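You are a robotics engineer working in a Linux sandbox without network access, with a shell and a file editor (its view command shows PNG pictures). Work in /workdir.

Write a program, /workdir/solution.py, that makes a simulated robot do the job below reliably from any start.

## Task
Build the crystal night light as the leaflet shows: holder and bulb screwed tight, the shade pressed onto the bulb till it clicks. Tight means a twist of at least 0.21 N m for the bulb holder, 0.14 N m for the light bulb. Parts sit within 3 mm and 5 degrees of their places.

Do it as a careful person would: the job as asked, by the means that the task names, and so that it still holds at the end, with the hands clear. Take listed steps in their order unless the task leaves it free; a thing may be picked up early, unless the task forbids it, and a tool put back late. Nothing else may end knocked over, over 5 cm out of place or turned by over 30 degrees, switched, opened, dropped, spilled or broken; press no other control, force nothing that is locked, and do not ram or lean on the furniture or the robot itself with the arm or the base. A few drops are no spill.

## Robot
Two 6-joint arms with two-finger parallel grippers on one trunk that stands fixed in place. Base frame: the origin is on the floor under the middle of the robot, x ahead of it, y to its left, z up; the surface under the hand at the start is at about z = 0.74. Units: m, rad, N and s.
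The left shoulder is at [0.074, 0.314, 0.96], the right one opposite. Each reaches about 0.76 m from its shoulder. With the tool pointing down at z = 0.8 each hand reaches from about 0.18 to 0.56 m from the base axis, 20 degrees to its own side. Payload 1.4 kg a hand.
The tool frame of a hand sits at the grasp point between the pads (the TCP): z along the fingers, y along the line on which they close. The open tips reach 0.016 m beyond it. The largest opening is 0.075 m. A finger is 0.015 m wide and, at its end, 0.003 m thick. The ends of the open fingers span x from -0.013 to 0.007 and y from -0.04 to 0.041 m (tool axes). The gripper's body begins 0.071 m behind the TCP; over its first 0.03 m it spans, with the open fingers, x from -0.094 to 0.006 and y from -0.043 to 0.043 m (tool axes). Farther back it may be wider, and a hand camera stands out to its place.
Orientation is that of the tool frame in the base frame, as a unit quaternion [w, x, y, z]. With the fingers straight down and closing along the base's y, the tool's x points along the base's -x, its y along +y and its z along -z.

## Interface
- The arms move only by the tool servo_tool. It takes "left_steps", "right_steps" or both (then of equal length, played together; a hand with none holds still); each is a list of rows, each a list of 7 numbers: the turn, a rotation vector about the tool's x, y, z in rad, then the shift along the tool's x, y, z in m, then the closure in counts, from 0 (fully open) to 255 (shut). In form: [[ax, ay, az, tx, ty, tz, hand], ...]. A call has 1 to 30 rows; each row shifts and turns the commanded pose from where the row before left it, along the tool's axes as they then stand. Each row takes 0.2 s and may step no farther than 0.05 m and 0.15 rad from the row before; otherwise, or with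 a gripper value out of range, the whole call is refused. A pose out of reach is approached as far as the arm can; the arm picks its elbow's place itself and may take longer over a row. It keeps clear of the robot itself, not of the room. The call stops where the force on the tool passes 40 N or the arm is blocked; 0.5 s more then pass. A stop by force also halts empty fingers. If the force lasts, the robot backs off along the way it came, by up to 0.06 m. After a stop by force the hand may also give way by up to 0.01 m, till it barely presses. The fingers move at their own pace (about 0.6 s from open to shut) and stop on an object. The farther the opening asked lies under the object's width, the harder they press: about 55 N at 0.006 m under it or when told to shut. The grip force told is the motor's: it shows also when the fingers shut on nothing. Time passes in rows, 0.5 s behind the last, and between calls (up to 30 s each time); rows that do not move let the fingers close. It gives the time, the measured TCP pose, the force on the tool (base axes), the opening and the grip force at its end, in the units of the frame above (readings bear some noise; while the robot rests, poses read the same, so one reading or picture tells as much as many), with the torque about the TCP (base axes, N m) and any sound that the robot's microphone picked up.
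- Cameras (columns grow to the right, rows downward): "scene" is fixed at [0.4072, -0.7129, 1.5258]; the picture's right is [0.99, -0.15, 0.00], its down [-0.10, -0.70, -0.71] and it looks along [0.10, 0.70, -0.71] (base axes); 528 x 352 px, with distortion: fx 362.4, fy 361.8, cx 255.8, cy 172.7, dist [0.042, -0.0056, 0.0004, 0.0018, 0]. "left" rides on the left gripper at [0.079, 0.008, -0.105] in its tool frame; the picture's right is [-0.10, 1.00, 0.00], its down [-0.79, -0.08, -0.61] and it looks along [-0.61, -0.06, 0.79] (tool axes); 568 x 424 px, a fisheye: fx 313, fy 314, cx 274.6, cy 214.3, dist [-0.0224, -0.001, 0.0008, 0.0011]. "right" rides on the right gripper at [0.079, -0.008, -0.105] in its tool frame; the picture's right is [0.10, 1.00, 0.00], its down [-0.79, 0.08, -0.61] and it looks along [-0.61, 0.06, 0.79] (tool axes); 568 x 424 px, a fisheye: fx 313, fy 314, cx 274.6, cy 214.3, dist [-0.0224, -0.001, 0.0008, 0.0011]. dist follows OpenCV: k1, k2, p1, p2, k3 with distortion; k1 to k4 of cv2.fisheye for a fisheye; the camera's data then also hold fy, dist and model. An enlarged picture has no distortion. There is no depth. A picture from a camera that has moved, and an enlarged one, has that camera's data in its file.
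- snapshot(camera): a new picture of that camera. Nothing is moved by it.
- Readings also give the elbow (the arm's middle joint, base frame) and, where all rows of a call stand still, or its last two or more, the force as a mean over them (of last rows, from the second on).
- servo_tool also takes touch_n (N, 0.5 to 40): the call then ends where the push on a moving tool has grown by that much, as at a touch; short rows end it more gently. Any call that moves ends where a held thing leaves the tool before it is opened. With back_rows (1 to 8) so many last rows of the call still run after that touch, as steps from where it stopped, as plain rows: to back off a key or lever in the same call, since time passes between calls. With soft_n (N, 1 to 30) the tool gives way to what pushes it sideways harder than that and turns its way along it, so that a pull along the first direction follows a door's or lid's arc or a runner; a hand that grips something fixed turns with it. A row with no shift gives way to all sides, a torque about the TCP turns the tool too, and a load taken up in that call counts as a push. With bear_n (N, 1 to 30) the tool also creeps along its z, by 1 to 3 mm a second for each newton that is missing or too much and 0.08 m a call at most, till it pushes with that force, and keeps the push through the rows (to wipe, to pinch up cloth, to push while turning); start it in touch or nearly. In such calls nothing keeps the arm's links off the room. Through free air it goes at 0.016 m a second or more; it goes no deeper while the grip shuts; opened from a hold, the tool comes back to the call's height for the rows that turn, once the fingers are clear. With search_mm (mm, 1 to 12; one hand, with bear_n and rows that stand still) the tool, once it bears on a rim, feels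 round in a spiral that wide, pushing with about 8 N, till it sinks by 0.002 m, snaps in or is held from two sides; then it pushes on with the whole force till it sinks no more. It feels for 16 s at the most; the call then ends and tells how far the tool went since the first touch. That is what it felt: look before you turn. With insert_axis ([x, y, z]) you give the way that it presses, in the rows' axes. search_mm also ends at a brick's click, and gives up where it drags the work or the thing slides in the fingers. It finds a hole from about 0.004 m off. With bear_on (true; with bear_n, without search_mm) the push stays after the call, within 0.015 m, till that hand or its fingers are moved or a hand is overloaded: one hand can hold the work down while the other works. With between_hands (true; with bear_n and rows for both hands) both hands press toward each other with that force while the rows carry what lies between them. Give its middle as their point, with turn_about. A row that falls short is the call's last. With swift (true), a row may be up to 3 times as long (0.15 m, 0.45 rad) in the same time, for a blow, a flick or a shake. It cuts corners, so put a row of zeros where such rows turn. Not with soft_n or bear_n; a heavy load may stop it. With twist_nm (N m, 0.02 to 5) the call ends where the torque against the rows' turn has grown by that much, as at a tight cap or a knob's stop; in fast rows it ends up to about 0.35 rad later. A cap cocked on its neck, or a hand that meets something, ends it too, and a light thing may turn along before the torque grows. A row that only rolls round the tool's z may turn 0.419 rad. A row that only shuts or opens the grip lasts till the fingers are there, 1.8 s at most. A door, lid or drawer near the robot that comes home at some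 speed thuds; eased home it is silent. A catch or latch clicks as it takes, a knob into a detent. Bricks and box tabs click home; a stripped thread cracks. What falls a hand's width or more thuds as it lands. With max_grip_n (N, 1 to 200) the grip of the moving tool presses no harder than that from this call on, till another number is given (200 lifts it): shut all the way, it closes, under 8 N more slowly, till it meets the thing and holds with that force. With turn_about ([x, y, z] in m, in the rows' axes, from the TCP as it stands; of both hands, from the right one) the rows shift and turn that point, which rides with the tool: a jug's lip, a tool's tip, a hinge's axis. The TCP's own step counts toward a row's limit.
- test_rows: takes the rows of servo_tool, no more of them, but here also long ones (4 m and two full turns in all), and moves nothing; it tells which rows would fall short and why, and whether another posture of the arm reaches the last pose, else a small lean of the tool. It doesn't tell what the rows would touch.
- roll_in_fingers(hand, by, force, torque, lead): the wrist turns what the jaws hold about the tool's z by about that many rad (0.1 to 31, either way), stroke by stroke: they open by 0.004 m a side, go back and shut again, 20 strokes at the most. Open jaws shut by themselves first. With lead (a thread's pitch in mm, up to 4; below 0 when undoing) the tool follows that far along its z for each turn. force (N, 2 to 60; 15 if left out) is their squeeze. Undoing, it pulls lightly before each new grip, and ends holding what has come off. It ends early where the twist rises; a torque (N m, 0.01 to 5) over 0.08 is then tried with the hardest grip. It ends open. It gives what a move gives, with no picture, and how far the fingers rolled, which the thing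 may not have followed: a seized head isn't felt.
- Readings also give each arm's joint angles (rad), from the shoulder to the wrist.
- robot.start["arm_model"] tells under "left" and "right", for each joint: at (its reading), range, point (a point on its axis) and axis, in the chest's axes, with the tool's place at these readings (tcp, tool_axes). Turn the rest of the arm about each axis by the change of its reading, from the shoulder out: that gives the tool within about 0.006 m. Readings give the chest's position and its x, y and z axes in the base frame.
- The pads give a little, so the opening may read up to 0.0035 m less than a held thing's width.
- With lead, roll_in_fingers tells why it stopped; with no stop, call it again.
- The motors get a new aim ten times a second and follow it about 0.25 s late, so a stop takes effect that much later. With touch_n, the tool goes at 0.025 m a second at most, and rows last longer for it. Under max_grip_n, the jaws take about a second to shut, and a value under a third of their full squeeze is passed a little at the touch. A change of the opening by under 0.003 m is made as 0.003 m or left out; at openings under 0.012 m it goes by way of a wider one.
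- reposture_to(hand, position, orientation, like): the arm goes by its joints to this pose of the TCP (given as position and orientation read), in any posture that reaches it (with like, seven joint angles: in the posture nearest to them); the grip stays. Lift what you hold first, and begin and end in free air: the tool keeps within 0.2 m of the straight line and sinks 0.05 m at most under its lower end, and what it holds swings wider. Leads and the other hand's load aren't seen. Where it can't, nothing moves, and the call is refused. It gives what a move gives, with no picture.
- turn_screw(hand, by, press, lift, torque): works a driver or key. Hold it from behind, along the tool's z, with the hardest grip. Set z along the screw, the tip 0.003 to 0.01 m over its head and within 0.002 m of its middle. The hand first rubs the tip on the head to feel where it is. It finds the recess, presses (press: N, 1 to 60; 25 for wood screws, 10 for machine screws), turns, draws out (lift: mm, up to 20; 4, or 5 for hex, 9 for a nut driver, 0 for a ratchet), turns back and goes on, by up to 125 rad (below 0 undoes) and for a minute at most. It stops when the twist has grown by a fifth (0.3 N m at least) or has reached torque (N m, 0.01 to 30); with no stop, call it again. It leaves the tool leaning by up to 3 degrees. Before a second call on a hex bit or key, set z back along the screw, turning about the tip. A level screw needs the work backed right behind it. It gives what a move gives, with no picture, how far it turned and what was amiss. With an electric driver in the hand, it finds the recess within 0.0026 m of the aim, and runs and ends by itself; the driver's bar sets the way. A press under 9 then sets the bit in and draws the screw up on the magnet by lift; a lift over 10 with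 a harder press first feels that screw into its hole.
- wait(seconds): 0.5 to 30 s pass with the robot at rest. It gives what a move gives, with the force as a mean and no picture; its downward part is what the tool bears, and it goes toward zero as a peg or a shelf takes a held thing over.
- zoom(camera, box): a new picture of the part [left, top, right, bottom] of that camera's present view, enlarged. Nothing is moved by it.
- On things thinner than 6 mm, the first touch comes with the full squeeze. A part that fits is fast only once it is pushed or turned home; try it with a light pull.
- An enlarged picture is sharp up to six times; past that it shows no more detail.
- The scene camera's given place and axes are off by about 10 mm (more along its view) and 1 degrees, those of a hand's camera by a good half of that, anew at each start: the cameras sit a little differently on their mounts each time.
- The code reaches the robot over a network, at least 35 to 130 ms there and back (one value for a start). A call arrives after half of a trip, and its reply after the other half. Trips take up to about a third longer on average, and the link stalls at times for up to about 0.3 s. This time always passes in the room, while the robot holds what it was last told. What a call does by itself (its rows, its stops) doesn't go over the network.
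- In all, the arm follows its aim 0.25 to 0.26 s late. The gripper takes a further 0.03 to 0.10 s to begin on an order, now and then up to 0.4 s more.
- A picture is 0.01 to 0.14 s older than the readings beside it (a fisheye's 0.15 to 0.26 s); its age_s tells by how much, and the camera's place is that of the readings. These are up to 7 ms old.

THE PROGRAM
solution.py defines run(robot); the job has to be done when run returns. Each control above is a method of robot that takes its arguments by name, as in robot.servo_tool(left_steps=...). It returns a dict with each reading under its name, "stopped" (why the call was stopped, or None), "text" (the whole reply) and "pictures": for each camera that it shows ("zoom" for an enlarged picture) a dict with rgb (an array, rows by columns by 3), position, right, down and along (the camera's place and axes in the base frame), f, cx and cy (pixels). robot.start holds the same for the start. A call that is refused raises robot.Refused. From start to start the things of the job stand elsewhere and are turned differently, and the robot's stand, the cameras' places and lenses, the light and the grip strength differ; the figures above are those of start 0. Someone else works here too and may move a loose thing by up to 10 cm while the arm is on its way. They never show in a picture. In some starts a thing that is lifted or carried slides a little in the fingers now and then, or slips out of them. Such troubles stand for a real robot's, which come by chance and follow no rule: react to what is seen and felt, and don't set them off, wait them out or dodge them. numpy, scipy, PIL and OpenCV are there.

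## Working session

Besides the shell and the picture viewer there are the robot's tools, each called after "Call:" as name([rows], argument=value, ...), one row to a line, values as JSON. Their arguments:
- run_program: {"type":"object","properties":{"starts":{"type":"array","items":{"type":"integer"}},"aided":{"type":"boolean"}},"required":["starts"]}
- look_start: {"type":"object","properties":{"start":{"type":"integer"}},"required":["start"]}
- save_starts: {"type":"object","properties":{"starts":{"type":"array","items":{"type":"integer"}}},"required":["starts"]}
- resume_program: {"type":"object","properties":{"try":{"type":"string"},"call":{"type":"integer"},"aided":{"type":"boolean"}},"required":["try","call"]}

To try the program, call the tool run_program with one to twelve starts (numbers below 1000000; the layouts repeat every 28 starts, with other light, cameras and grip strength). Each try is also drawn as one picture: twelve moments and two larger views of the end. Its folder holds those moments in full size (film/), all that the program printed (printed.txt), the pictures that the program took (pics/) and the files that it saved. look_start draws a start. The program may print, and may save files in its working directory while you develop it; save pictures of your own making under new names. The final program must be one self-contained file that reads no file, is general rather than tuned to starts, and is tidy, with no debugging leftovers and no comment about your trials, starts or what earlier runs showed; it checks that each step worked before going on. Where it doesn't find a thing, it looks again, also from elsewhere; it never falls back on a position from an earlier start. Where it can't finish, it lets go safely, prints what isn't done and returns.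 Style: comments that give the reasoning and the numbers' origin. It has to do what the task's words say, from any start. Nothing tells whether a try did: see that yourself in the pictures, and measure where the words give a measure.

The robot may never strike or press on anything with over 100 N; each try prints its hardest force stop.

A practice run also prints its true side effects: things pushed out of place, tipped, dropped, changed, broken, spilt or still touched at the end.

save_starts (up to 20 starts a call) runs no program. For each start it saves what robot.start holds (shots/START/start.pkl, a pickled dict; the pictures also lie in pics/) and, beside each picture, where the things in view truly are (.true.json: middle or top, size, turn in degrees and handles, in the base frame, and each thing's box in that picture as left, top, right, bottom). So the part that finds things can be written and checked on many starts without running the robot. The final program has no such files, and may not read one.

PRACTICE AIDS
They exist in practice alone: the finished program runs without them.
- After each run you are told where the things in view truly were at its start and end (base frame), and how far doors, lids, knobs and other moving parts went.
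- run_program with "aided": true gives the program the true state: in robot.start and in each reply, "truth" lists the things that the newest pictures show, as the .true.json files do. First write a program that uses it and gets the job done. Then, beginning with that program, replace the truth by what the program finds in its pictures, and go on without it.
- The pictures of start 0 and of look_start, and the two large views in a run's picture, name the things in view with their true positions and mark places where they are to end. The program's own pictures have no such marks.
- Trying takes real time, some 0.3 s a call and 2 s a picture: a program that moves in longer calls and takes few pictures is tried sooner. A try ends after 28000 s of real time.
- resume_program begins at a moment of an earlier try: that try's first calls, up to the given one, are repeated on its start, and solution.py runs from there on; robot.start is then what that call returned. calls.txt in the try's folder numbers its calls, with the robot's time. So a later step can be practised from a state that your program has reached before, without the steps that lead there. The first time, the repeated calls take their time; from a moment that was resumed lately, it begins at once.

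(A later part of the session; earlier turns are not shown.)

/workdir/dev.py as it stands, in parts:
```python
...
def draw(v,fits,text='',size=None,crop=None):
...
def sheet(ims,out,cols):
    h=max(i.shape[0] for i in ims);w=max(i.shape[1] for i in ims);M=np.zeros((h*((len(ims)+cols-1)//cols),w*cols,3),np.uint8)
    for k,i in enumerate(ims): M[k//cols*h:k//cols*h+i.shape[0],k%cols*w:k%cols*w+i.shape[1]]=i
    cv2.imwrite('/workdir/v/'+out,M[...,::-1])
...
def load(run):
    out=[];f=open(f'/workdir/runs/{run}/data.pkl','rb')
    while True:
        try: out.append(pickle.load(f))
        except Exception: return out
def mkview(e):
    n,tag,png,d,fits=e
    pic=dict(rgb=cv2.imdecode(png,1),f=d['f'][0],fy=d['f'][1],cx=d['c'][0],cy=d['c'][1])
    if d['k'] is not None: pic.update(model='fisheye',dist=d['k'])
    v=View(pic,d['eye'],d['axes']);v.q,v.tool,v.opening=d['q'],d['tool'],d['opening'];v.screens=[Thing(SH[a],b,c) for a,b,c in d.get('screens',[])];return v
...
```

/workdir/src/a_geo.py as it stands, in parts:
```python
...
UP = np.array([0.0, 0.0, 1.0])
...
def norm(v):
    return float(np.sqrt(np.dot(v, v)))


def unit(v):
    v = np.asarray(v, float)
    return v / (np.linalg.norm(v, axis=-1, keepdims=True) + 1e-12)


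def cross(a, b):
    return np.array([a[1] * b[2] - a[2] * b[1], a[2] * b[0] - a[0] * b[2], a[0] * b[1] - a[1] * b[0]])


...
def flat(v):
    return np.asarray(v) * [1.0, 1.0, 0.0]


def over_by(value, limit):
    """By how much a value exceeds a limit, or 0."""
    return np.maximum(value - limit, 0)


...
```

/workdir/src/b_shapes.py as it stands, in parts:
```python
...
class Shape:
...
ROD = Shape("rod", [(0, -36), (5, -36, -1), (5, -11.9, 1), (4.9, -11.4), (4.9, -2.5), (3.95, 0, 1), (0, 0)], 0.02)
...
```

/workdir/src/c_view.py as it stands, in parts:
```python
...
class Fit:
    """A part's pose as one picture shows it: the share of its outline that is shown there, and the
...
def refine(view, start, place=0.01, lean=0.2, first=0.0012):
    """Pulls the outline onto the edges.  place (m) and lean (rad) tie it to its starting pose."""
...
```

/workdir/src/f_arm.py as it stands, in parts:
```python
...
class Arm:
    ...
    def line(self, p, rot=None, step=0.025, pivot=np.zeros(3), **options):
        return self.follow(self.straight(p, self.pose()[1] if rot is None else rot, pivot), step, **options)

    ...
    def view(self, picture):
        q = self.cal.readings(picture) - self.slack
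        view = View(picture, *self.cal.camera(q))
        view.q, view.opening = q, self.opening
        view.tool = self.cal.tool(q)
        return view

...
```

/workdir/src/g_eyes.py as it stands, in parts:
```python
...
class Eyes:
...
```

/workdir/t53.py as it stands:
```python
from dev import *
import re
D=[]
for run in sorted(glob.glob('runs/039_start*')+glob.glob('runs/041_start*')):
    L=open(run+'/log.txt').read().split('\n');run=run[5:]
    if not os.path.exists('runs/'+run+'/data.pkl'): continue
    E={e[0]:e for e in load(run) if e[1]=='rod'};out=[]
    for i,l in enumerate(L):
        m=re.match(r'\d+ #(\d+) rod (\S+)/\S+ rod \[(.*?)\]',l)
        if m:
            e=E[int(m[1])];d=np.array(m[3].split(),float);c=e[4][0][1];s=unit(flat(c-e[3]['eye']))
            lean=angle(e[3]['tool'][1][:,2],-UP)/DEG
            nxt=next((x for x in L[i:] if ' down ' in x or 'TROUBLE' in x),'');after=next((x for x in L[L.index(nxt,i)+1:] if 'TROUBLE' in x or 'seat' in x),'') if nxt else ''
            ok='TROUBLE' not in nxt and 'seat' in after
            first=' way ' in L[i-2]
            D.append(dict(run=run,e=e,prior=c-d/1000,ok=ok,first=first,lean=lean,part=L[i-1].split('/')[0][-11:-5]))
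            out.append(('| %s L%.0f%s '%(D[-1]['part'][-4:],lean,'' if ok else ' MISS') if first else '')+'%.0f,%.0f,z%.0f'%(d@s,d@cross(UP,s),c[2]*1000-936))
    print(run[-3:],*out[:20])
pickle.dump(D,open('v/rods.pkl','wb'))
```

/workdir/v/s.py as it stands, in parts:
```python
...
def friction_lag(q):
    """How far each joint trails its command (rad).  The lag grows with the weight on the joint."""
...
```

```bash
cd /workdir && cat > t55.py <<'EOF'
from dev import *
R=[pickle.load(open(f,'rb')) for f in sorted(glob.glob('runs/041_start*/moves.pkl'))]
for M in R:
    for m in M: m['lag']=friction_lag(m['q'])
def ev(gain,longgain,thr=.003,k=1.0,same=True,clip=.03):
    E={}
    for M in R:
        bias={'left':np.zeros(6),'right':np.zeros(6)};last={'left':np.zeros(6),'right':np.zeros(6)}
        for m in M:
            s=m['side'];dq=m['q']-m['q0'];way=np.sign(dq);lead0=m['c0']-m['q0'];lead=m['c']-m['q'];lag=m['lag']*k
            if not m['ok']: continue
            moved=np.abs(dq)>thr;free=np.linalg.norm(m['F'])<5
            if m['n']<=3 and m['n']>0 and free:
                b=bias[s]
                pred=b+way*np.maximum((lead0-b)*way,.8*lag) if same else b+way*lag
                for j in np.flatnonzero(moved&(np.abs(m['c']-m['c0'])>1e-4)): E.setdefault((j,way[j]==last[s][j]),[]).append((lead[j]-pred[j])*way[j])
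            g=gain if m['n']<=6 else longgain
            bias[s]=np.clip(np.where(moved,bias[s]+g*(lead-way*lag-bias[s]),bias[s]),-clip,clip)
            last[s]=np.where(moved,way,last[s])
    f=lambda r:' '.join('%4.1f/%4.1f'%(np.mean(E[j,r])*1e3,np.sqrt(np.mean(np.square(E[j,r])))*1e3) for j in range(6))
    print('g%.1f l%.1f k%.1f %d'%(gain,longgain,k,same),'same',f(True),'| rev',f(False))
    return E
E=ev(0,0);print({k:len(v) for k,v in E.items()})
for g,l in ((.3,0),(.5,0),(.7,0),(1,0),(.5,.3),(.7,.3),(.7,.7)): ev(g,l)
ev(.7,.3,same=False);ev(.5,.3,same=False);ev(1,.3,same=False)
EOF
python3 t55.py
```

```text
g0.0 l0.0 k1.0 1 same -0.1/ 3.8 -0.3/ 6.8  0.1/ 7.7 -0.8/14.6 -0.6/ 6.5 -1.4/ 5.8 | rev  0.9/ 3.9  5.0/10.0  2.1/10.9  1.6/11.9  3.6/ 6.6  2.2/ 5.9
{(np.int64(0), np.False_): 297, (np.int64(1), np.False_): 526, (np.int64(2), np.False_): 464, (np.int64(3), np.False_): 722, (np.int64(4), np.False_): 299, (np.int64(5), np.False_): 556, (np.int64(2), np.True_): 998, (np.int64(3), np.True_): 1172, (np.int64(4), np.True_): 443, (np.int64(5), np.True_): 614, (np.int64(0), np.True_): 482, (np.int64(1), np.True_): 1055}
g0.3 l0.0 k1.0 1 same -0.1/ 3.9 -0.1/ 7.1  0.2/ 7.8  0.2/14.6 -0.4/ 6.6 -1.3/ 5.7 | rev  1.5/ 4.2  5.9/10.7  3.0/10.2  1.2/12.4  4.3/ 7.9  2.9/ 6.2
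g0.5 l0.0 k1.0 1 same -0.1/ 3.9  0.0/ 7.1  0.4/ 8.0  0.8/14.8 -0.4/ 6.7 -1.3/ 5.8 | rev  1.7/ 4.4  6.6/11.3  3.0/10.3  0.4/12.9  4.5/ 8.3  3.1/ 6.4
g0.7 l0.0 k1.0 1 same -0.1/ 3.9  0.1/ 7.3  0.7/ 8.1  1.2/15.1 -0.4/ 6.8 -1.3/ 5.8 | rev  1.8/ 4.7  7.1/11.7  2.9/10.5 -0.5/13.7  4.5/ 8.7  3.1/ 6.6
g1.0 l0.0 k1.0 1 same -0.2/ 4.1  0.1/ 7.4  0.8/ 8.4  1.4/15.3 -0.5/ 7.0 -1.4/ 6.1 | rev  1.9/ 5.1  7.7/12.4  2.7/11.1 -2.2/15.2  4.4/ 9.1  3.1/ 7.1
g0.5 l0.3 k1.0 1 same -0.0/ 4.0 -0.0/ 7.0  0.3/ 7.6  0.6/14.7 -0.2/ 6.7 -1.2/ 5.7 | rev  1.7/ 4.3  6.1/10.8  2.9/ 9.7 -0.1/12.7  4.8/ 8.3  3.3/ 6.4
g0.7 l0.3 k1.0 1 same -0.0/ 4.0  0.1/ 7.1  0.6/ 7.7  1.1/15.0 -0.2/ 6.8 -1.2/ 5.7 | rev  1.8/ 4.5  6.4/11.0  2.6/ 9.8 -1.2/13.1  4.7/ 8.5  3.3/ 6.6
g0.7 l0.7 k1.0 1 same -0.0/ 4.2  0.2/ 7.1  0.8/ 7.7  1.2/15.0 -0.2/ 7.0 -1.2/ 5.8 | rev  1.5/ 4.4  6.4/11.3  2.4/10.3 -1.6/13.3  4.3/ 9.3  3.4/ 6.7
g0.7 l0.3 k1.0 0 same  1.1/ 4.3  0.7/ 6.1  0.5/ 7.7  1.4/13.7  1.1/ 6.7 -0.1/ 5.4 | rev  2.6/ 5.0  4.8/ 9.9 -0.3/10.0 -5.2/14.9  3.3/ 7.7  2.5/ 6.2
g0.5 l0.3 k1.0 0 same  1.5/ 4.5  1.2/ 6.2  0.4/ 7.6  1.0/13.6  1.6/ 6.6  0.3/ 5.4 | rev  2.5/ 4.7  4.5/ 9.7  0.0/ 9.9 -4.1/14.2  3.3/ 7.5  2.6/ 6.1
g1.0 l0.3 k1.0 0 same  0.5/ 4.5 -0.1/ 6.6  0.7/ 8.2  2.1/14.4  0.5/ 7.0 -0.5/ 5.7 | rev  2.6/ 5.4  5.0/10.1 -0.6/10.5 -7.0/16.6  3.1/ 8.1  2.4/ 6.7
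```

```bash
cd /workdir && cat > t56.py <<'EOF'
from dev import *
import re
R={f:pickle.load(open(f,'rb')) for f in sorted(glob.glob('runs/041_start*/moves.pkl'))}
im=np.full((900,1400,3),255,np.uint8)
for k,(f,M) in enumerate(list(R.items())[:6]):
    y0=150*k+75;cv2.line(im,(0,y0),(1400,y0),(200,200,200));cv2.putText(im,f[14:17],(2,y0-55),0,.5,(0,0,0))
    i=0
    for m in M:
        if m['side']!='left': continue
        i+=1;dq=m['q']-m['q0'];lead=m['c']-m['q'];j=int(sys.argv[1])
        if abs(dq[j])>.003:
            cv2.circle(im,(i*4,int(y0-lead[j]*1200)),2 if m['n']<=4 else 4,(0,0,255) if dq[j]>0 else (255,0,0),-1 if m['held'] else 1)
cv2.imwrite('v/a.png',im)
EOF
python3 t56.py 3
```

```text
(no output)
```

View /workdir/v/a.png

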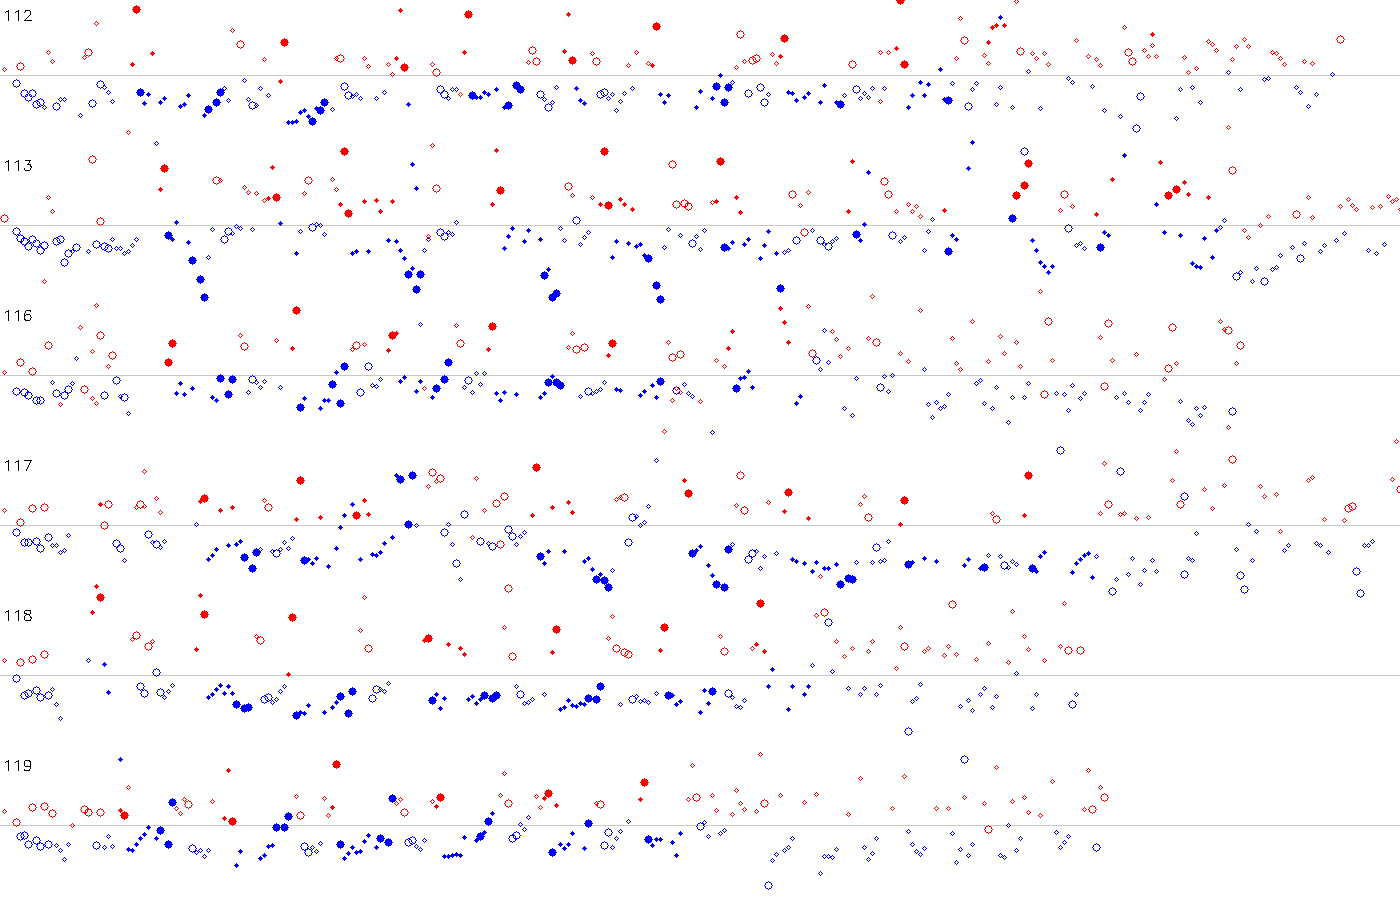

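```bash
cd /workdir && python3 t53.py | cut -c1-330
```

```text
t84 | llar L19 -4,4,z4 0,-2,z2 | ball L41 -3,3,z3 1,-1,z3 | bead L34 -4,3,z3 1,-1,z3 | ball L40 -3,1,z-10 -0,-1,z-10 | dish L39 -3,1,z3 0,-0,z3 | eeve L44 -0,1,z-10 -1,1,z-9
t85 | llar L39 2,2,z-1 -1,-1,z-1 | ball L38 6,1,z-1 -0,-0,z-1 | bead L39 5,1,z-0 -0,0,z-0 | ball L39 6,1,z-1 -0,-1,z-0 | dish L39 MISS 3,0,z1 -1,-0,z-0
t86 | llar L39 -2,1,z4 -0,0,z4 | ball L40 2,2,z5 -0,-0,z5 | bead L39 2,1,z4 -0,-1,z4 | ball L39 2,1,z4 -0,-0,z4 | dish L33 0,2,z4 -0,-2,z4 | eeve L41 0,0,z4 -0,-0,z4
t88 | llar L34 -1,2,z5 -0,-1,z5 | ball L47 1,4,z4 -0,-0,z5 | bead L18 2,2,z6 0,-0,z5 | ball L35 1,2,z5 0,-1,z5 | dish L39 1,2,z4 0,-1,z5 | eeve L75 -0,0,z4 -1,-1,z3
t89 | llar L40 3,6,z5 -0,0,z5 | ball L38 2,3,z4 -1,0,z5 | bead L20 1,4,z6 1,0,z6 | ball L41 2,1,z6 0,-0,z5 | dish L34 1,2,z5 -1,-1,z6 | eeve L43 -0,1,z5 1,0,z5
t93
112 | llar L39 1,2,z2 0,0,z2 | ball L40 -2,1,z2 0,0,z2 | bead L31 -2,3,z1 2,-2,z3 | ball L35 -3,1,z2 0,0,z2 | dish L40 0,3,z2 1,-2,z1 | eeve L38 -1,2,z2 0,-1,z2
113 | llar L43 3,-1,z-1 -0,-1,z-0 | ball L37 11,-1,z-0 -0,-1,z-0 | bead L30 11,2,z-1 -1,-2,z-1 | ball L38 9,2,z-1 -1,-1,z-1 | dish L39 6,2,z-1 -0,-1,z-1 | eeve L76 MISS 2,-1,z-9 1,-1,z-9 | eeve L76 MISS -1,1,z-10 1,-1,z-9 | eeve L76 -1,1,z-10 1,-1,z-6
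116 | llar L36 -6,-0,z6 0,0,z6 | ball L39 -8,-5,z6 1,-0,z6 | bead L25 -9,-1,z6 0,-0,z6 | ball L35 -7,1,z6 0,-0,z6 | dish L39 -6,1,z6 0,0,z6 | eeve L75 0,3,z-8 2,1,z-5
117 | llar L30 2,8,z6 1,-1,z5 | ball L39 MISS 1,5,z6 1,-0,z5 | ball L40 -0,-0,z6 1,-0,z5 | ball L38 -2,1,z7 -0,1,z7 | bead L41 4,3,z-5 -0,-1,z-5 | ball L40 4,2,z7 0,0,z6 | dish L35 2,2,z7 1,-1,z7 | eeve L40 -1,0,z7 1,-0,z7
118 | llar L34 -3,1,z6 0,0,z5 | ball L38 -0,-0,z5 0,-0,z5 | bead L44 -2,2,z5 0,-1,z5 | ball L40 -1,2,z5 1,-1,z5 | dish L40 -3,1,z5 0,-0,z5 | eeve L32 0,0,z5 0,0,z5
119 | llar L19 1,-5,z4 1,-0,z4 | ball L38 -8,-7,z3 1,-1,z3 | bead L40 -10,-5,z3 1,-0,z3 | ball L40 -9,-2,z4 0,0,z2 | dish L41 -9,1,z4 -0,-0,z3 | eeve L43 -3,2,z4 1,-0,z3
120 | llar L40 7,1,z7 1,-1,z6 | ball L39 1,4,z6 0,-1,z6 | bead L41 2,2,z7 0,-0,z6 | ball L40 -0,2,z7 1,-1,z6 | dish L19 MISS 1,1,z-11 | dish L19 MISS 0,2,z-10 | dish L19 MISS -1,2,z-10 | dish L19 MISS -1,2,z-8 | dish L19 MISS -1,2,z-4 | dish L19 MISS -1,2,z-10 | dish L20 MISS -2,2,z-7 1,-0,z-12
121 | llar L41 -3,5,z7 1,-1,z7 | ball L38 -3,3,z7 1,-0,z8 | bead L33 MISS -3,2,z7 1,-0,z7 | bead L36 MISS -1,-1,z8 1,1,z7 | bead L41 -0,0,z7 1,-1,z7 | ball L30 -3,2,z7 1,-0,z7 | dish L40 -3,2,z7 1,-0,z7 | eeve L70 1,2,z-5 -1,-0,z-6
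122 | llar L40 2,4,z3 0,-0,z4 | ball L33 -4,4,z4 0,-2,z4 | bead L40 -5,3,z3 1,-0,z4 | ball L38 -4,4,z4 0,-1,z4 | dish L38 -8,1,z4 1,1,z6 | eeve L40 -0,2,z4 0,-1,z4
126 | llar L38 -4,3,z3 1,-1,z3 | ball L43 -3,2,z3 0,-1,z3 | bead L25 -5,3,z3 1,-1,z4 | ball L40 -3,2,z3 1,-1,z3 | dish L40 -3,1,z3 0,-1,z3 | eeve L34 -2,1,z3 0,-1,z3
128 | llar L39 -1,3,z3 1,-1,z4 | ball L39 2,1,z3 -1,0,z3 | bead L46 2,1,z3 0,-0,z3 | ball L35 1,1,z3 -0,0,z3 | dish L40 1,-0,z2 0,-0,z3 | eeve L73 MISS 12,1,z-9 -2,0,z-6 | eeve L72 MISS 0,-0,z-10 -1,-0,z-7 | eeve L78 MISS 1,0,z3 -0,-0,z-0 | eeve L78 MISS -2,0,z2 -0,-1,z4 | eeve L75 MISS 1,-0,z3 1,1,z4
129 | llar L39 -4,4,z3 1,-2,z4 | ball L24 -6,2,z4 1,-2,z4 | bead L40 -4,4,z4 1,-2,z4 | ball L40 -4,3,z3 1,-2,z4 | dish L40 -5,4,z3 1,-2,z4 | eeve L41 -2,1,z3 1,-0,z3
```

```bash
cd /workdir && cat > t57.py <<'EOF'
from dev import *
D=pickle.load(open('v/rods.pkl','rb'))
bad=[d for d in D if d['e'][4][0][1][2]<.9335 or (d['run'].endswith('128') and d['lean']>70)]
print(len(D),len(bad))
sel=[d for d in bad if d['first']]
sel=[sel[i] for i in (0,1,2,5,6,7,14,15,17)]+[d for d in D if d['ok'] and d['first']][3:40:14]
ims=[]
for d in sel:
    v=mkview(d['e']);f=d['e'][4][0];ims.append(draw(v,[Fit(ROD,f[1],f[2])],'%s L%.0f z%.0f s%.2f'%(d['run'][-3:],d['lean'],f[1][2]*1e3-936,f[3]),350))
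sheet(ims,'a.png',4)
EOF
python3 t57.py
```

```text
230 38
```

View /workdir/v/a.png

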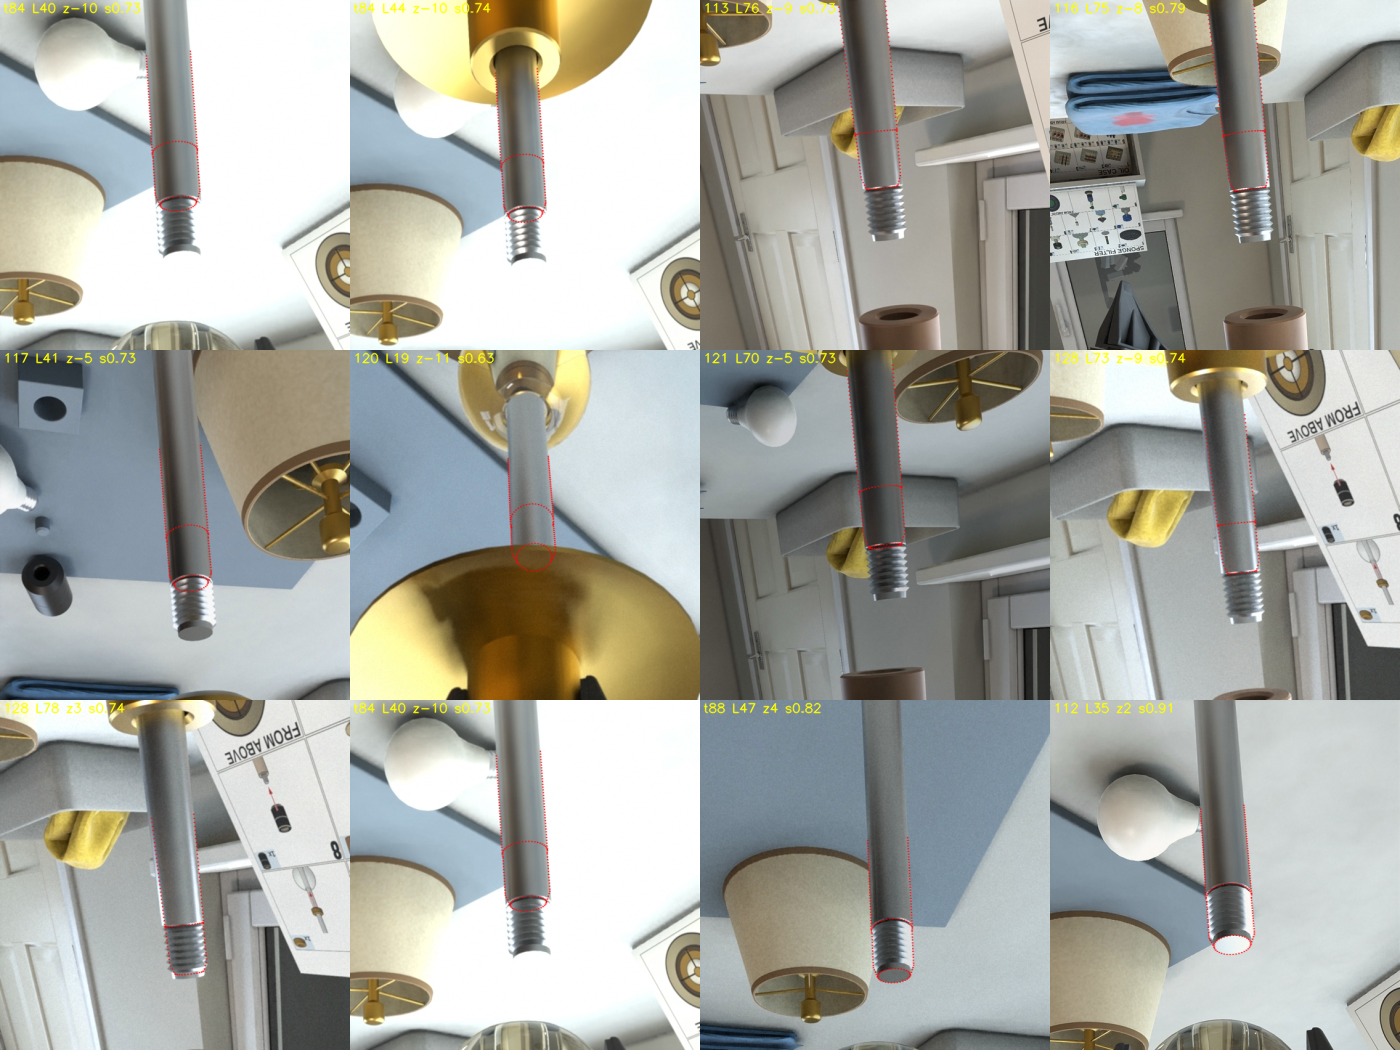

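```bash
cd /workdir && cat > t58.py <<'EOF'
from dev import *
D=pickle.load(open('v/rods.pkl','rb'))
w=float(sys.argv[1])
ROD2=Shape("rod", [(0, -36), (5, -36, -1), (5, -11.9, 1), (4.9, -11.4)]+[(4.9,z,w) for z in np.arange(-10.5,-2.9,1.5)]+[(4.9, -2.5), (3.95, 0, 1), (0, 0)], 0.02)
E=Eyes.match
def find(view,tip,doubt):
    fit=E(None,view,ROD2,tip,[UP],doubt,.02)
    starts=[Fit(ROD2,fit.centre+dz*UP,UP) for dz in (-0.003,-0.0015,0.0015,0.003)]
    return max([fit]+[refine(view,f,.003,.02) for f in starts],key=lambda f:f.score)
out={};last=None;t0=time.time()
for d in D:
    v=mkview(d['e'])
    if d['first']: tip=np.r_[d['prior'][:2],.936]
    f=find(v,tip,.014 if d['first'] else .003);tip=f.centre;d['new']=f.centre;d['score']=f.score
    s=unit(flat(f.centre-v.eye));ref=out.get(d['run']+'r',f.centre);e=(f.centre-ref)*1e3
    out.setdefault(d['run'],[]).append(('| L%.0f%s '%(d['lean'],'' if d['ok'] else '!') if d['first'] else '')+'%.0f,%.0f,z%.0f(%.0f)'%(e@s,e@cross(UP,s),f.centre[2]*1e3-936,f.score*100))
    if not d['first'] and d['ok']: out[d['run']+'r']=f.centre
for k,o in out.items():
    if k[-1]!='r': print(k[-3:],*o)
print(time.time()-t0)
EOF
python3 t58.py 0.6 | cut -c1-400
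```

```text
t84 | L19 0,0,z-9(54) 0,0,z-10(58) | L41 3,0,z-10(56) 3,-0,z-4(61) | L34 -2,1,z-14(54) -2,-0,z-10(57) | L40 0,0,z-10(60) 1,-0,z-6(58) | L39 -0,0,z-9(57) -1,0,z-6(62) | L44 0,0,z-9(58) 1,1,z-2(61)
t85 | L39 0,0,z-13(54) 0,0,z-12(60) | L38 4,0,z-1(67) 4,0,z-1(68) | L39 2,-0,z-0(69) 3,-0,z-1(73) | L39 -0,1,z-1(66) -0,-0,z-1(70) | L39! 0,0,z2(70) -1,0,z2(72)
t86 | L39 0,0,z4(75) 0,0,z3(75) | L40 4,1,z4(74) 3,1,z4(75) | L39 -1,1,z4(75) -0,-0,z4(76) | L39 -0,0,z4(75) -0,0,z4(75) | L33 -1,1,z5(77) -1,-1,z6(78) | L41 0,1,z4(78) -0,0,z4(76)
t88 | L34 0,0,z5(67) 0,0,z8(71) | L47 3,1,z3(65) 1,0,z5(73) | L18 -2,2,z5(74) -2,2,z5(79) | L35 -1,1,z-8(59) -1,0,z-8(60) | L39 -0,1,z-7(59) -0,-0,z-8(61) | L75 0,-0,z4(68) 0,-1,z3(72)
t89 | L40 0,0,z5(65) 0,0,z4(76) | L38 2,0,z4(69) 1,0,z4(70) | L20 -4,1,z6(70) -3,0,z6(72) | L41 2,-1,z5(63) 1,-1,z5(62) | L34 -4,1,z6(72) -2,-0,z5(73) | L43 1,-0,z5(62) 1,0,z5(65)
112 | L39 0,0,z1(69) 0,0,z1(64) | L40 1,0,z2(68) -0,0,z2(71) | L31 -1,2,z1(75) 1,-0,z3(73) | L35 -1,0,z2(72) 0,1,z2(69) | L40 -3,1,z-10(60) -2,-1,z-5(62) | L38 1,2,z1(72) 0,0,z-0(68)
113 | L43 0,0,z-1(64) 0,0,z-1(71) | L37 4,1,z-13(55) 3,0,z-13(55) | L30 10,2,z-1(63) 9,0,z-1(70) | L38 2,1,z-0(70) 1,0,z-1(70) | L39 0,1,z-1(69) 1,0,z-1(64) | L76! -6,-1,z3(58) -3,-2,z3(72) | L76! -6,-1,z3(57) -6,-2,z3(70) | L76 -0,-1,z3(60) 5,-1,z7(71)
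116 | L36 0,0,z6(69) 0,0,z7(71) | L39 -1,-0,z6(69) 1,-1,z6(72) | L25 -3,5,z6(69) -3,6,z6(72) | L35 -0,0,z-7(55) -0,-0,z-6(58) | L39 -0,0,z-7(55) -0,1,z-6(58) | L75 4,3,z4(72) 7,4,z7(80)
117 | L30 0,0,z6(69) 0,0,z5(72) | L39! -1,0,z5(69) 2,-0,z4(74) | L40 2,0,z5(70) -0,-0,z6(65) | L38 39,-42,z-6(58) 39,-41,z-5(60) | L41 1,-1,z-2(57) 2,-2,z1(62) | L40 0,1,z7(70) 1,1,z6(71) | L35 -4,1,z8(68) -2,0,z8(78) | L40 1,0,z6(74) 1,0,z7(73)
118 | L34 0,0,z5(70) 0,0,z5(74) | L38 -1,0,z5(68) 0,0,z5(72) | L44 -1,0,z-4(62) -1,-0,z-1(64) | L40 -1,1,z-2(61) -0,-0,z-3(65) | L40 -0,1,z5(70) 1,0,z7(70) | L32 -1,0,z5(73) -1,0,z5(77)
119 | L19 0,0,z5(66) 0,0,z4(70) | L38 3,1,z2(65) 5,1,z2(75) | L40 -3,1,z3(76) -2,1,z3(71) | L40 -1,-0,z3(71) -0,-0,z2(71) | L41 -1,1,z3(67) -1,0,z4(78) | L43 0,0,z3(73) 1,0,z3(75)
120 | L40 0,0,z4(66) 0,0,z4(74) | L39 -5,-0,z6(68) -5,-1,z6(70) | L41 6,0,z4(65) 4,0,z4(71) | L40 -8,1,z8(64) -3,-0,z6(66) | L19! -3,2,z-11(50) | L19! -2,0,z-11(51) | L19! -2,0,z-12(49) | L19! -2,0,z-8(52) | L19! -2,1,z-8(51) | L19! -3,0,z-9(49) | L20! -3,0,z-6(54) -6,4,z-6(35)
121 | L41 0,0,z7(72) 0,0,z9(73) | L38 -2,1,z7(66) -0,0,z8(70) | L33! -1,0,z8(69) -1,0,z7(71) | L36! -1,-1,z8(72) -1,0,z7(73) | L41 1,0,z6(68) 1,-0,z7(72) | L30 -3,0,z7(63) -2,0,z7(65) | L40 0,-0,z7(62) 0,-1,z8(78) | L70 9,0,z7(63) 3,-1,z9(71)
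122 | L40 0,0,z3(68) 0,0,z3(74) | L33 -4,2,z4(73) -5,-0,z5(72) | L40 2,1,z3(71) 2,0,z4(74) | L38 -1,1,z4(73) -0,-0,z4(74) | L38 -1,-1,z4(69) -1,-0,z5(84) | L40 0,1,z4(69) -0,-0,z3(73)
126 | L38 0,0,z2(66) 0,0,z2(68) | L43 -1,1,z-2(64) -1,-0,z-1(65) | L25 -2,1,z3(77) -1,-0,z4(78) | L40 1,1,z3(77) 2,-0,z3(69) | L40 -1,1,z3(72) -0,0,z3(75) | L34 -1,1,z3(79) -1,-0,z3(81)
128 | L39 0,0,z-10(55) 0,0,z-9(62) | L39 0,1,z-9(58) -1,1,z-6(62) | L46 1,-1,z-9(61) 1,-1,z-3(65) | L35 -1,0,z-9(58) -1,0,z-9(60) | L40 0,0,z-4(61) 1,-0,z2(69) | L73! 12,1,z3(63) 12,1,z3(72) | L72! 24,0,z1(64) 24,-0,z8(71) | L78! 10,0,z1(67) 9,0,z0(64) | L78! 26,-0,z2(64) 26,-1,z1(63) | L75! 10,0,z1(66) 10,1,z0(68) | L75! 24,-0,z2(63) 25,0,z2(62) | L75! 23,1,z3(65) 25,0,z3(63)
129 | L39 0,0,z3(75) 0,0,z4(76) | L24 -3,1,z4(69) -4,-0,z5(68) | L40 3,2,z4(72) 4,0,z4(77) | L40 -1,1,z3(73) -0,-0,z4(76) | L40 -1,3,z3(70) -1,1,z7(75) | L41 -1,0,z3(77) 0,-0,z3(79)
43.22109580039978
```

```bash
cd /workdir && cat > t58.py <<'EOF'
from dev import *
D=pickle.load(open('v/rods.pkl','rb'))
w=float(sys.argv[1]);pen=float(sys.argv[2])
ROD2=Shape("rod", [(0, -36), (5, -36, -1), (5, -11.9, 1), (4.9, -11.4)]+[(4.9,z,w) for z in np.arange(-10.5,-2.9,1.5) if w]+[(4.9, -2.5), (3.95, 0, 1), (0, 0)], 0.02)
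E=Eyes.match
def find(view,tip,doubt,ref):
    fit=E(None,view,ROD2,tip,[UP],doubt,.02)
    zs=np.arange(-.0045,.0106,.0015) if doubt>.01 else np.arange(-.003,.0031,.0015)
    fits=[refine(view,Fit(ROD2,np.r_[fit.centre[:2],tip[2]+dz],UP),.003,.02) for dz in zs]
    fit=max(fits,key=lambda f:f.score)
    if ref is not None and pen:
        s=unit(flat(fit.centre-view.eye));d=fit.centre-view.eye
        at=view.eye+d*((ref-view.eye)@s)/(d@s)
        e1=cross(UP,s)
        fits=[fit]+[refine(view,Fit(ROD2,at+k*e1,UP),.001,.02,.0003) for k in (-.0005,0,.0005)]
        fit=max(fits,key=lambda f:f.score-pen*over_by(abs((f.centre-ref)@s),.003)*1000)
    return fit
out={};last=None;t0=time.time()
for d in D:
    v=mkview(d['e'])
    if d['first']: tip=np.r_[d['prior'][:2],.936]
    f=find(v,tip,.014 if d['first'] else .003,out.get(d['run']+'r'));tip=f.centre;d['new']=f.centre;d['score']=f.score
    s=unit(flat(f.centre-v.eye));ref=out.get(d['run']+'r',f.centre);e=(f.centre-ref)*1e3
    out.setdefault(d['run'],[]).append(('|L%.0f%s '%(d['lean'],'' if d['ok'] else '!') if d['first'] else '')+'%.0f,z%.0f(%.0f)'%(e@s,f.centre[2]*1e3-936,f.score*100))
    if not d['first'] and d['ok']: out[d['run']+'r']=f.centre
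for k,o in out.items():
    if k[-1]!='r': print(k[-3:],*o)
EOF
(python3 t58.py 0 0.02 > /tmp/o1 &  python3 t58.py 0.4 0.02 > /tmp/o2; wait); cat /tmp/o1; echo; grep -E "^(t84|113|116|117|120|128)" /tmp/o2
```

```text
t84 |L19 0,z4(77) 0,z2(75) |L41 2,z3(77) 3,z3(83) |L34 -2,z3(74) -1,z3(81) |L40 0,z2(67) 1,z3(80) |L39 -1,z3(74) -0,z3(80) |L44 0,z3(65) 0,z3(83)
t85 |L39 0,z-1(85) 0,z-1(87) |L38 2,z-1(84) 2,z-1(84) |L39 3,z-0(84) 3,z-0(86) |L39 -0,z-1(84) -1,z-0(86) |L39! 2,z1(81) 0,z-0(81)
t86 |L39 0,z4(90) 0,z4(90) |L40 2,z4(92) 1,z5(93) |L39 -0,z4(92) -1,z4(93) |L39 0,z4(92) 0,z4(92) |L33 1,z9(84) 1,z11(85) |L41 -1,z4(92) -1,z4(92)
t88 |L34 0,z4(84) 0,z5(85) |L47 0,z4(77) -0,z5(89) |L18 -1,z5(91) -1,z5(92) |L35 -0,z5(84) -0,z5(88) |L39 -0,z4(83) -0,z5(84) |L75 1,z-3(78) 1,z-6(76)
t89 |L40 0,z4(79) 0,z5(88) |L38 1,z4(83) 1,z5(83) |L20 -1,z6(87) -0,z5(89) |L41 -0,z5(83) -0,z5(77) |L34 -0,z5(89) -1,z6(81) |L43 -1,z5(80) 0,z5(79)
112 |L39 0,z2(86) 0,z2(82) |L40 -0,z2(84) -0,z2(87) |L31 -1,z1(92) 0,z3(92) |L35 -1,z2(91) -0,z2(86) |L40 -0,z2(73) 0,z1(88) |L38 -0,z2(90) -0,z2(85)
113 |L43 0,z-1(79) 0,z-0(87) |L37 4,z-0(83) 4,z-0(83) |L30 9,z-1(81) 8,z-1(87) |L38 2,z-1(86) 0,z-1(88) |L39 1,z-1(86) 1,z-1(82) |L76! -1,z3(68) -1,z3(81) |L76! -2,z3(67) -1,z3(81) |L76 1,z3(66) -1,z4(81)
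116 |L36 0,z6(86) 0,z6(88) |L39 -1,z6(84) -1,z6(87) |L25 -3,z6(87) -2,z6(90) |L35 1,z5(85) 1,z6(89) |L39 -0,z6(83) -0,z6(85) |L75 3,z4(79) 1,z3(87)
117 |L30 0,z6(87) 0,z5(87) |L39! -1,z5(88) -0,z5(86) |L40 -0,z6(86) 0,z5(82) |L38 1,z24(42) 0,z24(39) |L41 -0,z24(43) 2,z22(48) |L40 -0,z24(43) 0,z22(44) |L35 0,z26(45) 0,z28(47) |L40 0,z25(41) -0,z24(45)
118 |L34 0,z5(90) 0,z5(91) |L38 -0,z5(85) 0,z6(88) |L44 0,z5(85) 0,z5(83) |L40 -1,z5(86) 0,z5(87) |L40 -1,z5(87) -1,z5(90) |L32 -0,z5(86) -0,z5(90)
119 |L19 0,z4(82) 0,z4(86) |L38 2,z3(83) 3,z3(90) |L40 -1,z3(88) -0,z3(84) |L40 -1,z3(86) -1,z2(85) |L41 0,z4(86) 0,z3(81) |L43 -0,z4(88) 0,z3(89)
120 |L40 0,z7(80) 0,z6(82) |L39 -1,z6(85) -1,z6(86) |L41 0,z6(80) 0,z6(82) |L40 -1,z7(80) -0,z6(83) |L19! 0,z-5(58) |L19! -1,z4(58) |L19! -0,z-4(56) |L19! -1,z-4(63) |L19! -0,z-6(62) |L19! -1,z-4(59) |L20! -1,z-4(63) -1,z-6(63)
121 |L41 0,z7(89) 0,z7(86) |L38 -2,z7(76) -1,z8(88) |L33! -1,z7(83) -0,z7(86) |L36! -1,z8(81) -0,z7(91) |L41 -0,z7(85) 1,z7(88) |L30 -2,z7(78) -1,z7(83) |L40 0,z7(77) 1,z7(76) |L70 1,z7(78) -0,z10(74)
122 |L40 0,z3(87) 0,z3(87) |L33 -2,z4(92) -2,z4(91) |L40 0,z3(87) 1,z4(89) |L38 -1,z4(90) -0,z4(90) |L38 -0,z4(89) 0,z4(90) |L40 -0,z4(87) 0,z4(89)
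126 |L38 0,z2(82) 0,z3(84) |L43 -1,z2(81) -1,z3(83) |L25 -3,z3(90) -2,z4(95) |L40 1,z3(94) 2,z3(86) |L40 -1,z3(88) -0,z3(90) |L34 -1,z3(94) -1,z3(95)
128 |L39 0,z2(75) 0,z3(86) |L39 0,z3(80) -1,z3(82) |L46 1,z3(82) 1,z3(84) |L35 -0,z3(81) -1,z3(82) |L40 1,z2(83) 0,z3(88) |L73! -0,z2(61) 1,z2(84) |L72! 0,z2(71) 1,z2(83) |L78! -0,z2(73) -0,z2(79) |L78! -0,z1(70) -0,z2(78) |L75! -0,z2(70) -0,z2(77) |L75! -1,z1(60) -0,z2(76) |L75! -0,z2(72) -0,z2(77)
129 |L39 0,z3(93) 0,z4(92) |L24 -3,z4(89) -2,z4(91) |L40 2,z4(91) 2,z4(94) |L40 -1,z3(91) -0,z4(94) |L40 -1,z3(91) -0,z4(89) |L41 -1,z3(90) 0,z3(94)

t84 |L19 0,z4(64) 0,z3(70) |L41 3,z3(65) 4,z3(71) |L34 -3,z3(62) -2,z3(70) |L40 -0,z-5(59) 0,z-2(63) |L39 -0,z3(63) 0,z3(69) |L44 -0,z-4(57) 0,z-1(68)
113 |L43 0,z-1(67) 0,z-0(77) |L37 4,z-0(71) 2,z0(68) |L30 11,z-1(68) 10,z-1(74) |L38 1,z-0(73) 0,z-1(77) |L39 1,z-1(72) 1,z-1(71) |L76! -0,z3(59) -1,z4(74) |L76! 5,z3(63) -1,z5(75) |L76 1,z3(60) -0,z4(75)
116 |L36 0,z6(73) 0,z7(75) |L39 -0,z6(74) 0,z6(76) |L25 -2,z6(75) -2,z6(76) |L35 1,z5(71) 0,z6(76) |L39 0,z6(69) -0,z6(72) |L75 3,z4(71) 0,z3(78)
117 |L30 0,z6(74) 0,z5(76) |L39! -1,z5(76) 2,z4(75) |L40 -0,z6(73) -0,z6(70) |L38 1,z24(40) -0,z25(38) |L41 -0,z24(41) 4,z27(48) |L40 -0,z23(41) -0,z22(41) |L35 0,z26(45) 2,z21(47) |L40 -0,z24(42) -4,z23(47)
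120 |L40 0,z5(64) 0,z4(76) |L39 -5,z6(72) -4,z6(74) |L41 0,z6(67) 0,z6(70) |L40 -1,z6(67) -0,z6(71) |L19! -1,z6(52) |L19! -0,z3(50) |L19! -1,z4(50) |L19! -1,z-6(52) |L19! -0,z8(51) |L19! -0,z4(51) |L20! -2,z-5(54) -0,z-6(55)
128 |L39 0,z2(63) 0,z3(75) |L39 -0,z3(69) -1,z3(70) |L46 1,z3(72) 1,z3(75) |L35 -1,z3(69) -1,z3(70) |L40 0,z2(72) 0,z3(76) |L73! 0,z2(58) 0,z2(79) |L72! -0,z-0(55) 0,z2(78) |L78! 0,z2(60) -0,z2(73) |L78! -0,z-1(61) -0,z2(73) |L75! 0,z0(56) -0,z2(71) |L75! -0,z1(62) 0,z2(71) |L75! -0,z0(57) 0,z2(70)
```

```bash
cd /workdir && cat > t58.py <<'EOF'
from dev import *
D=pickle.load(open('v/rods.pkl','rb'))
L=float(sys.argv[1]);pen=float(sys.argv[2])
ROD2=Shape("rod", [(0, -L), (5, -L, -1), (5, -11.9, 1), (4.9, -11.4),(4.9, -2.5), (3.95, 0, 1), (0, 0)], 0.02)
E=Eyes.match
def find(view,tip,doubt,z):
    fit=E(None,view,ROD,tip,[UP],doubt,.02)
    fits=[refine(view,Fit(ROD2,np.r_[fit.centre[:2],z+dz],UP),.003,.02,.0006) for dz in np.arange(-.0075,.0076,.0015)]
    fit=max(fits,key=lambda f:f.score-pen*1000*abs(f.centre[2]-z))
    d=fit.centre-view.eye;e1=cross(UP,unit(flat(d)))
    fits=[refine(view,Fit(ROD,fit.centre+a*d+k*e1,UP),.002,.02,.0004) for a,k in [(0,0)]+[(-.1,-.0005),(-.1,.0005),(-.05,0),(.05,0)]]
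    return max(fits,key=lambda f:f.score)
out={};last=None;t0=time.time()
for d in D:
    v=mkview(d['e']);z=out.get(d['run']+'r',[0,0,.939])[2]
    if d['first']: tip=np.r_[d['prior'][:2],z]
    f=find(v,tip,.014 if d['first'] else .003,z);tip=f.centre;d['new']=f.centre;d['score']=f.score
    s=unit(flat(f.centre-v.eye));ref=out.get(d['run']+'r',f.centre);e=(f.centre-ref)*1e3
    out.setdefault(d['run'],[]).append(('|L%.0f%s '%(d['lean'],'' if d['ok'] else '!') if d['first'] else '')+'%.0f,z%.0f(%.0f)'%(e@s,f.centre[2]*1e3-936,f.score*100))
    if not d['first'] and d['ok']: out[d['run']+'r']=f.centre
for k,o in out.items():
    if k[-1]!='r': print(k[-3:],*o)
print(time.time()-t0)
EOF
(python3 t58.py 20 0.01 > /tmp/o1 &  python3 t58.py 36 0.01 > /tmp/o2; wait); cat /tmp/o1; echo; grep -E "^(t84|t86|t88|113|116|121|128)" /tmp/o2
```

```text
t84 |L19 0,z5(79) 0,z3(75) |L41 3,z3(77) 3,z3(82) |L34 -2,z3(73) -1,z3(81) |L40 0,z2(67) -0,z3(79) |L39 0,z3(74) 1,z3(80) |L44 0,z2(65) 0,z3(83)
t85 |L39 0,z-1(85) 0,z-1(87) |L38 2,z-1(84) 2,z-1(84) |L39 3,z-0(84) 3,z-0(86) |L39 -0,z-1(84) -1,z-0(86) |L39! 2,z1(81) 1,z-1(81)
t86 |L39 0,z4(91) 0,z4(90) |L40 2,z4(92) 1,z5(93) |L39 0,z4(92) -1,z4(93) |L39 1,z4(92) 0,z4(92) |L33 0,z4(83) -1,z4(87) |L41 1,z4(92) 1,z4(92)
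t88 |L34 0,z4(84) 0,z5(85) |L47 0,z4(77) -0,z5(89) |L18 -1,z5(91) -2,z6(92) |L35 0,z5(84) 0,z5(88) |L39 -0,z4(83) -0,z5(84) |L75 -0,z4(79) -1,z3(78)
t89 |L40 0,z4(79) 0,z5(88) |L38 2,z4(83) 1,z5(82) |L20 -2,z6(88) -0,z5(89) |L41 -0,z5(83) -0,z5(77) |L34 -0,z5(88) -0,z6(81) |L43 -2,z5(80) -0,z5(79)
112 |L39 0,z2(86) 0,z2(81) |L40 -0,z2(84) -0,z2(87) |L31 -1,z1(92) 0,z3(92) |L35 -1,z2(91) -0,z2(86) |L40 -0,z2(73) 1,z1(88) |L38 -0,z2(90) -1,z2(85)
113 |L43 0,z-1(79) 0,z-0(87) |L37 4,z-0(83) 4,z-0(83) |L30 9,z-1(81) 8,z-1(87) |L38 2,z-1(85) 1,z-1(88) |L39 1,z-1(86) 1,z-1(82) |L76! 6,z4(72) -2,z3(80) |L76! 5,z4(68) 5,z-6(79) |L76 5,z3(68) 6,z-4(78)
116 |L36 0,z6(86) 0,z7(88) |L39 0,z6(84) 1,z6(87) |L25 -3,z7(89) -3,z7(90) |L35 1,z5(85) 1,z6(89) |L39 -1,z6(83) -1,z6(86) |L75 2,z4(79) 3,z3(82)
117 |L30 0,z6(87) 0,z6(87) |L39! -0,z5(88) -0,z6(86) |L40 0,z6(86) 1,z5(82) |L38 40,z6(84) 40,z7(86) |L41 0,z7(86) 0,z7(85) |L40 0,z7(87) 0,z6(87) |L35 -1,z7(88) -0,z7(82) |L40 -0,z6(85) 0,z7(87)
118 |L34 0,z5(90) 0,z5(91) |L38 -0,z5(85) 0,z5(88) |L44 0,z5(85) 0,z5(83) |L40 -1,z5(86) -0,z5(87) |L40 -1,z5(87) -1,z5(90) |L32 -0,z5(86) -0,z5(90)
119 |L19 0,z5(82) 0,z4(86) |L38 2,z3(84) 3,z3(90) |L40 -1,z3(88) -0,z3(84) |L40 -1,z3(86) -1,z2(85) |L41 0,z4(86) -1,z4(83) |L43 1,z4(88) 2,z3(89)
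120 |L40 0,z7(80) 0,z6(82) |L39 -0,z6(85) -0,z6(86) |L41 0,z6(80) 0,z6(81) |L40 -1,z7(80) 0,z6(81) |L19! -1,z3(55) |L19! -0,z3(57) |L19! -2,z5(55) |L19! -1,z-1(60) |L19! -0,z5(56) |L19! -3,z7(56) |L20! -1,z5(62) -8,z9(43)
121 |L41 0,z7(89) 0,z7(86) |L38 -1,z7(76) -1,z8(88) |L33! -1,z7(83) -0,z7(86) |L36! -1,z8(80) -0,z7(91) |L41 -0,z7(85) 1,z7(88) |L30 -2,z7(78) -1,z7(83) |L40 0,z7(77) 1,z7(76) |L70 2,z7(78) -2,z7(70)
122 |L40 0,z3(87) 0,z3(87) |L33 -2,z4(92) -2,z4(91) |L40 0,z3(87) 1,z4(89) |L38 -1,z4(90) -1,z4(90) |L38 -0,z4(89) 0,z4(90) |L40 -0,z4(87) 0,z4(89)
126 |L38 0,z2(82) 0,z3(84) |L43 -4,z3(81) -1,z3(83) |L25 -3,z3(90) -2,z4(95) |L40 1,z3(94) 2,z3(86) |L40 -1,z2(88) -0,z3(90) |L34 -1,z3(94) -1,z3(95)
128 |L39 0,z3(75) 0,z3(86) |L39 0,z3(80) -1,z3(82) |L46 1,z3(82) 1,z3(84) |L35 -1,z3(81) -1,z3(82) |L40 1,z2(83) 1,z3(88) |L73! 12,z3(73) 12,z3(79) |L72! -1,z2(71) 1,z2(84) |L78! 11,z4(75) -1,z2(79) |L78! 36,z4(79) 38,z-2(81) |L75! 8,z3(73) -1,z2(77) |L75! 38,z2(79) 42,z7(74) |L75! 11,z3(74) 0,z2(77)
129 |L39 0,z3(93) 0,z4(92) |L24 -3,z4(89) -3,z4(91) |L40 3,z4(91) 3,z4(94) |L40 -1,z3(91) -0,z4(94) |L40 -1,z3(91) -1,z4(89) |L41 -1,z3(90) 0,z3(94)
70.11151719093323

t84 |L19 0,z5(79) 0,z2(75) |L41 2,z3(77) 3,z3(83) |L34 -2,z3(74) -1,z3(81) |L40 0,z2(67) -0,z3(79) |L39 0,z3(74) 1,z3(80) |L44 0,z2(65) 0,z3(83)
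t86 |L39 0,z4(91) 0,z4(90) |L40 2,z4(92) 1,z5(93) |L39 0,z4(92) -1,z4(93) |L39 1,z4(92) 0,z4(92) |L33 0,z4(84) -1,z4(86) |L41 2,z4(92) 1,z4(92)
t88 |L34 0,z4(83) 0,z5(85) |L47 0,z4(77) -0,z5(89) |L18 -1,z5(91) -2,z6(92) |L35 0,z5(84) 0,z5(88) |L39 -0,z4(83) -1,z5(84) |L75 0,z4(78) -1,z3(78)
113 |L43 0,z-1(79) 0,z-0(87) |L37 4,z-0(83) 4,z-0(83) |L30 9,z-1(81) 8,z-1(87) |L38 2,z-1(86) 1,z-1(88) |L39 1,z-1(86) 1,z-1(82) |L76! -6,z-8(75) -6,z2(81) |L76! -6,z-9(75) -6,z3(84) |L76 -5,z-9(74) -1,z7(86)
116 |L36 0,z6(86) 0,z7(88) |L39 0,z6(84) 1,z6(87) |L25 -3,z7(89) -3,z7(90) |L35 1,z6(85) 1,z6(89) |L39 -1,z6(83) -1,z6(86) |L75 2,z4(79) -10,z3(84)
121 |L41 0,z7(89) 0,z7(86) |L38 -2,z7(76) -1,z8(88) |L33! -1,z7(83) -0,z7(86) |L36! -1,z8(80) -0,z7(91) |L41 -0,z7(85) 1,z7(88) |L30 -2,z7(78) -2,z8(83) |L40 1,z7(76) 2,z13(82) |L70 1,z7(78) -1,z15(79)
128 |L39 0,z3(75) 0,z3(86) |L39 0,z3(80) -1,z3(82) |L46 1,z3(82) 1,z3(84) |L35 -1,z3(81) -1,z3(82) |L40 1,z2(83) 1,z3(88) |L73! 12,z3(73) 11,z3(80) |L72! -1,z2(71) 1,z2(84) |L78! 13,z4(75) -1,z2(79) |L78! 36,z4(79) 38,z-2(81) |L75! 8,z3(73) 9,z3(74) |L75! 38,z2(79) 40,z-4(82) |L75! 9,z3(73) -1,z2(76)
```

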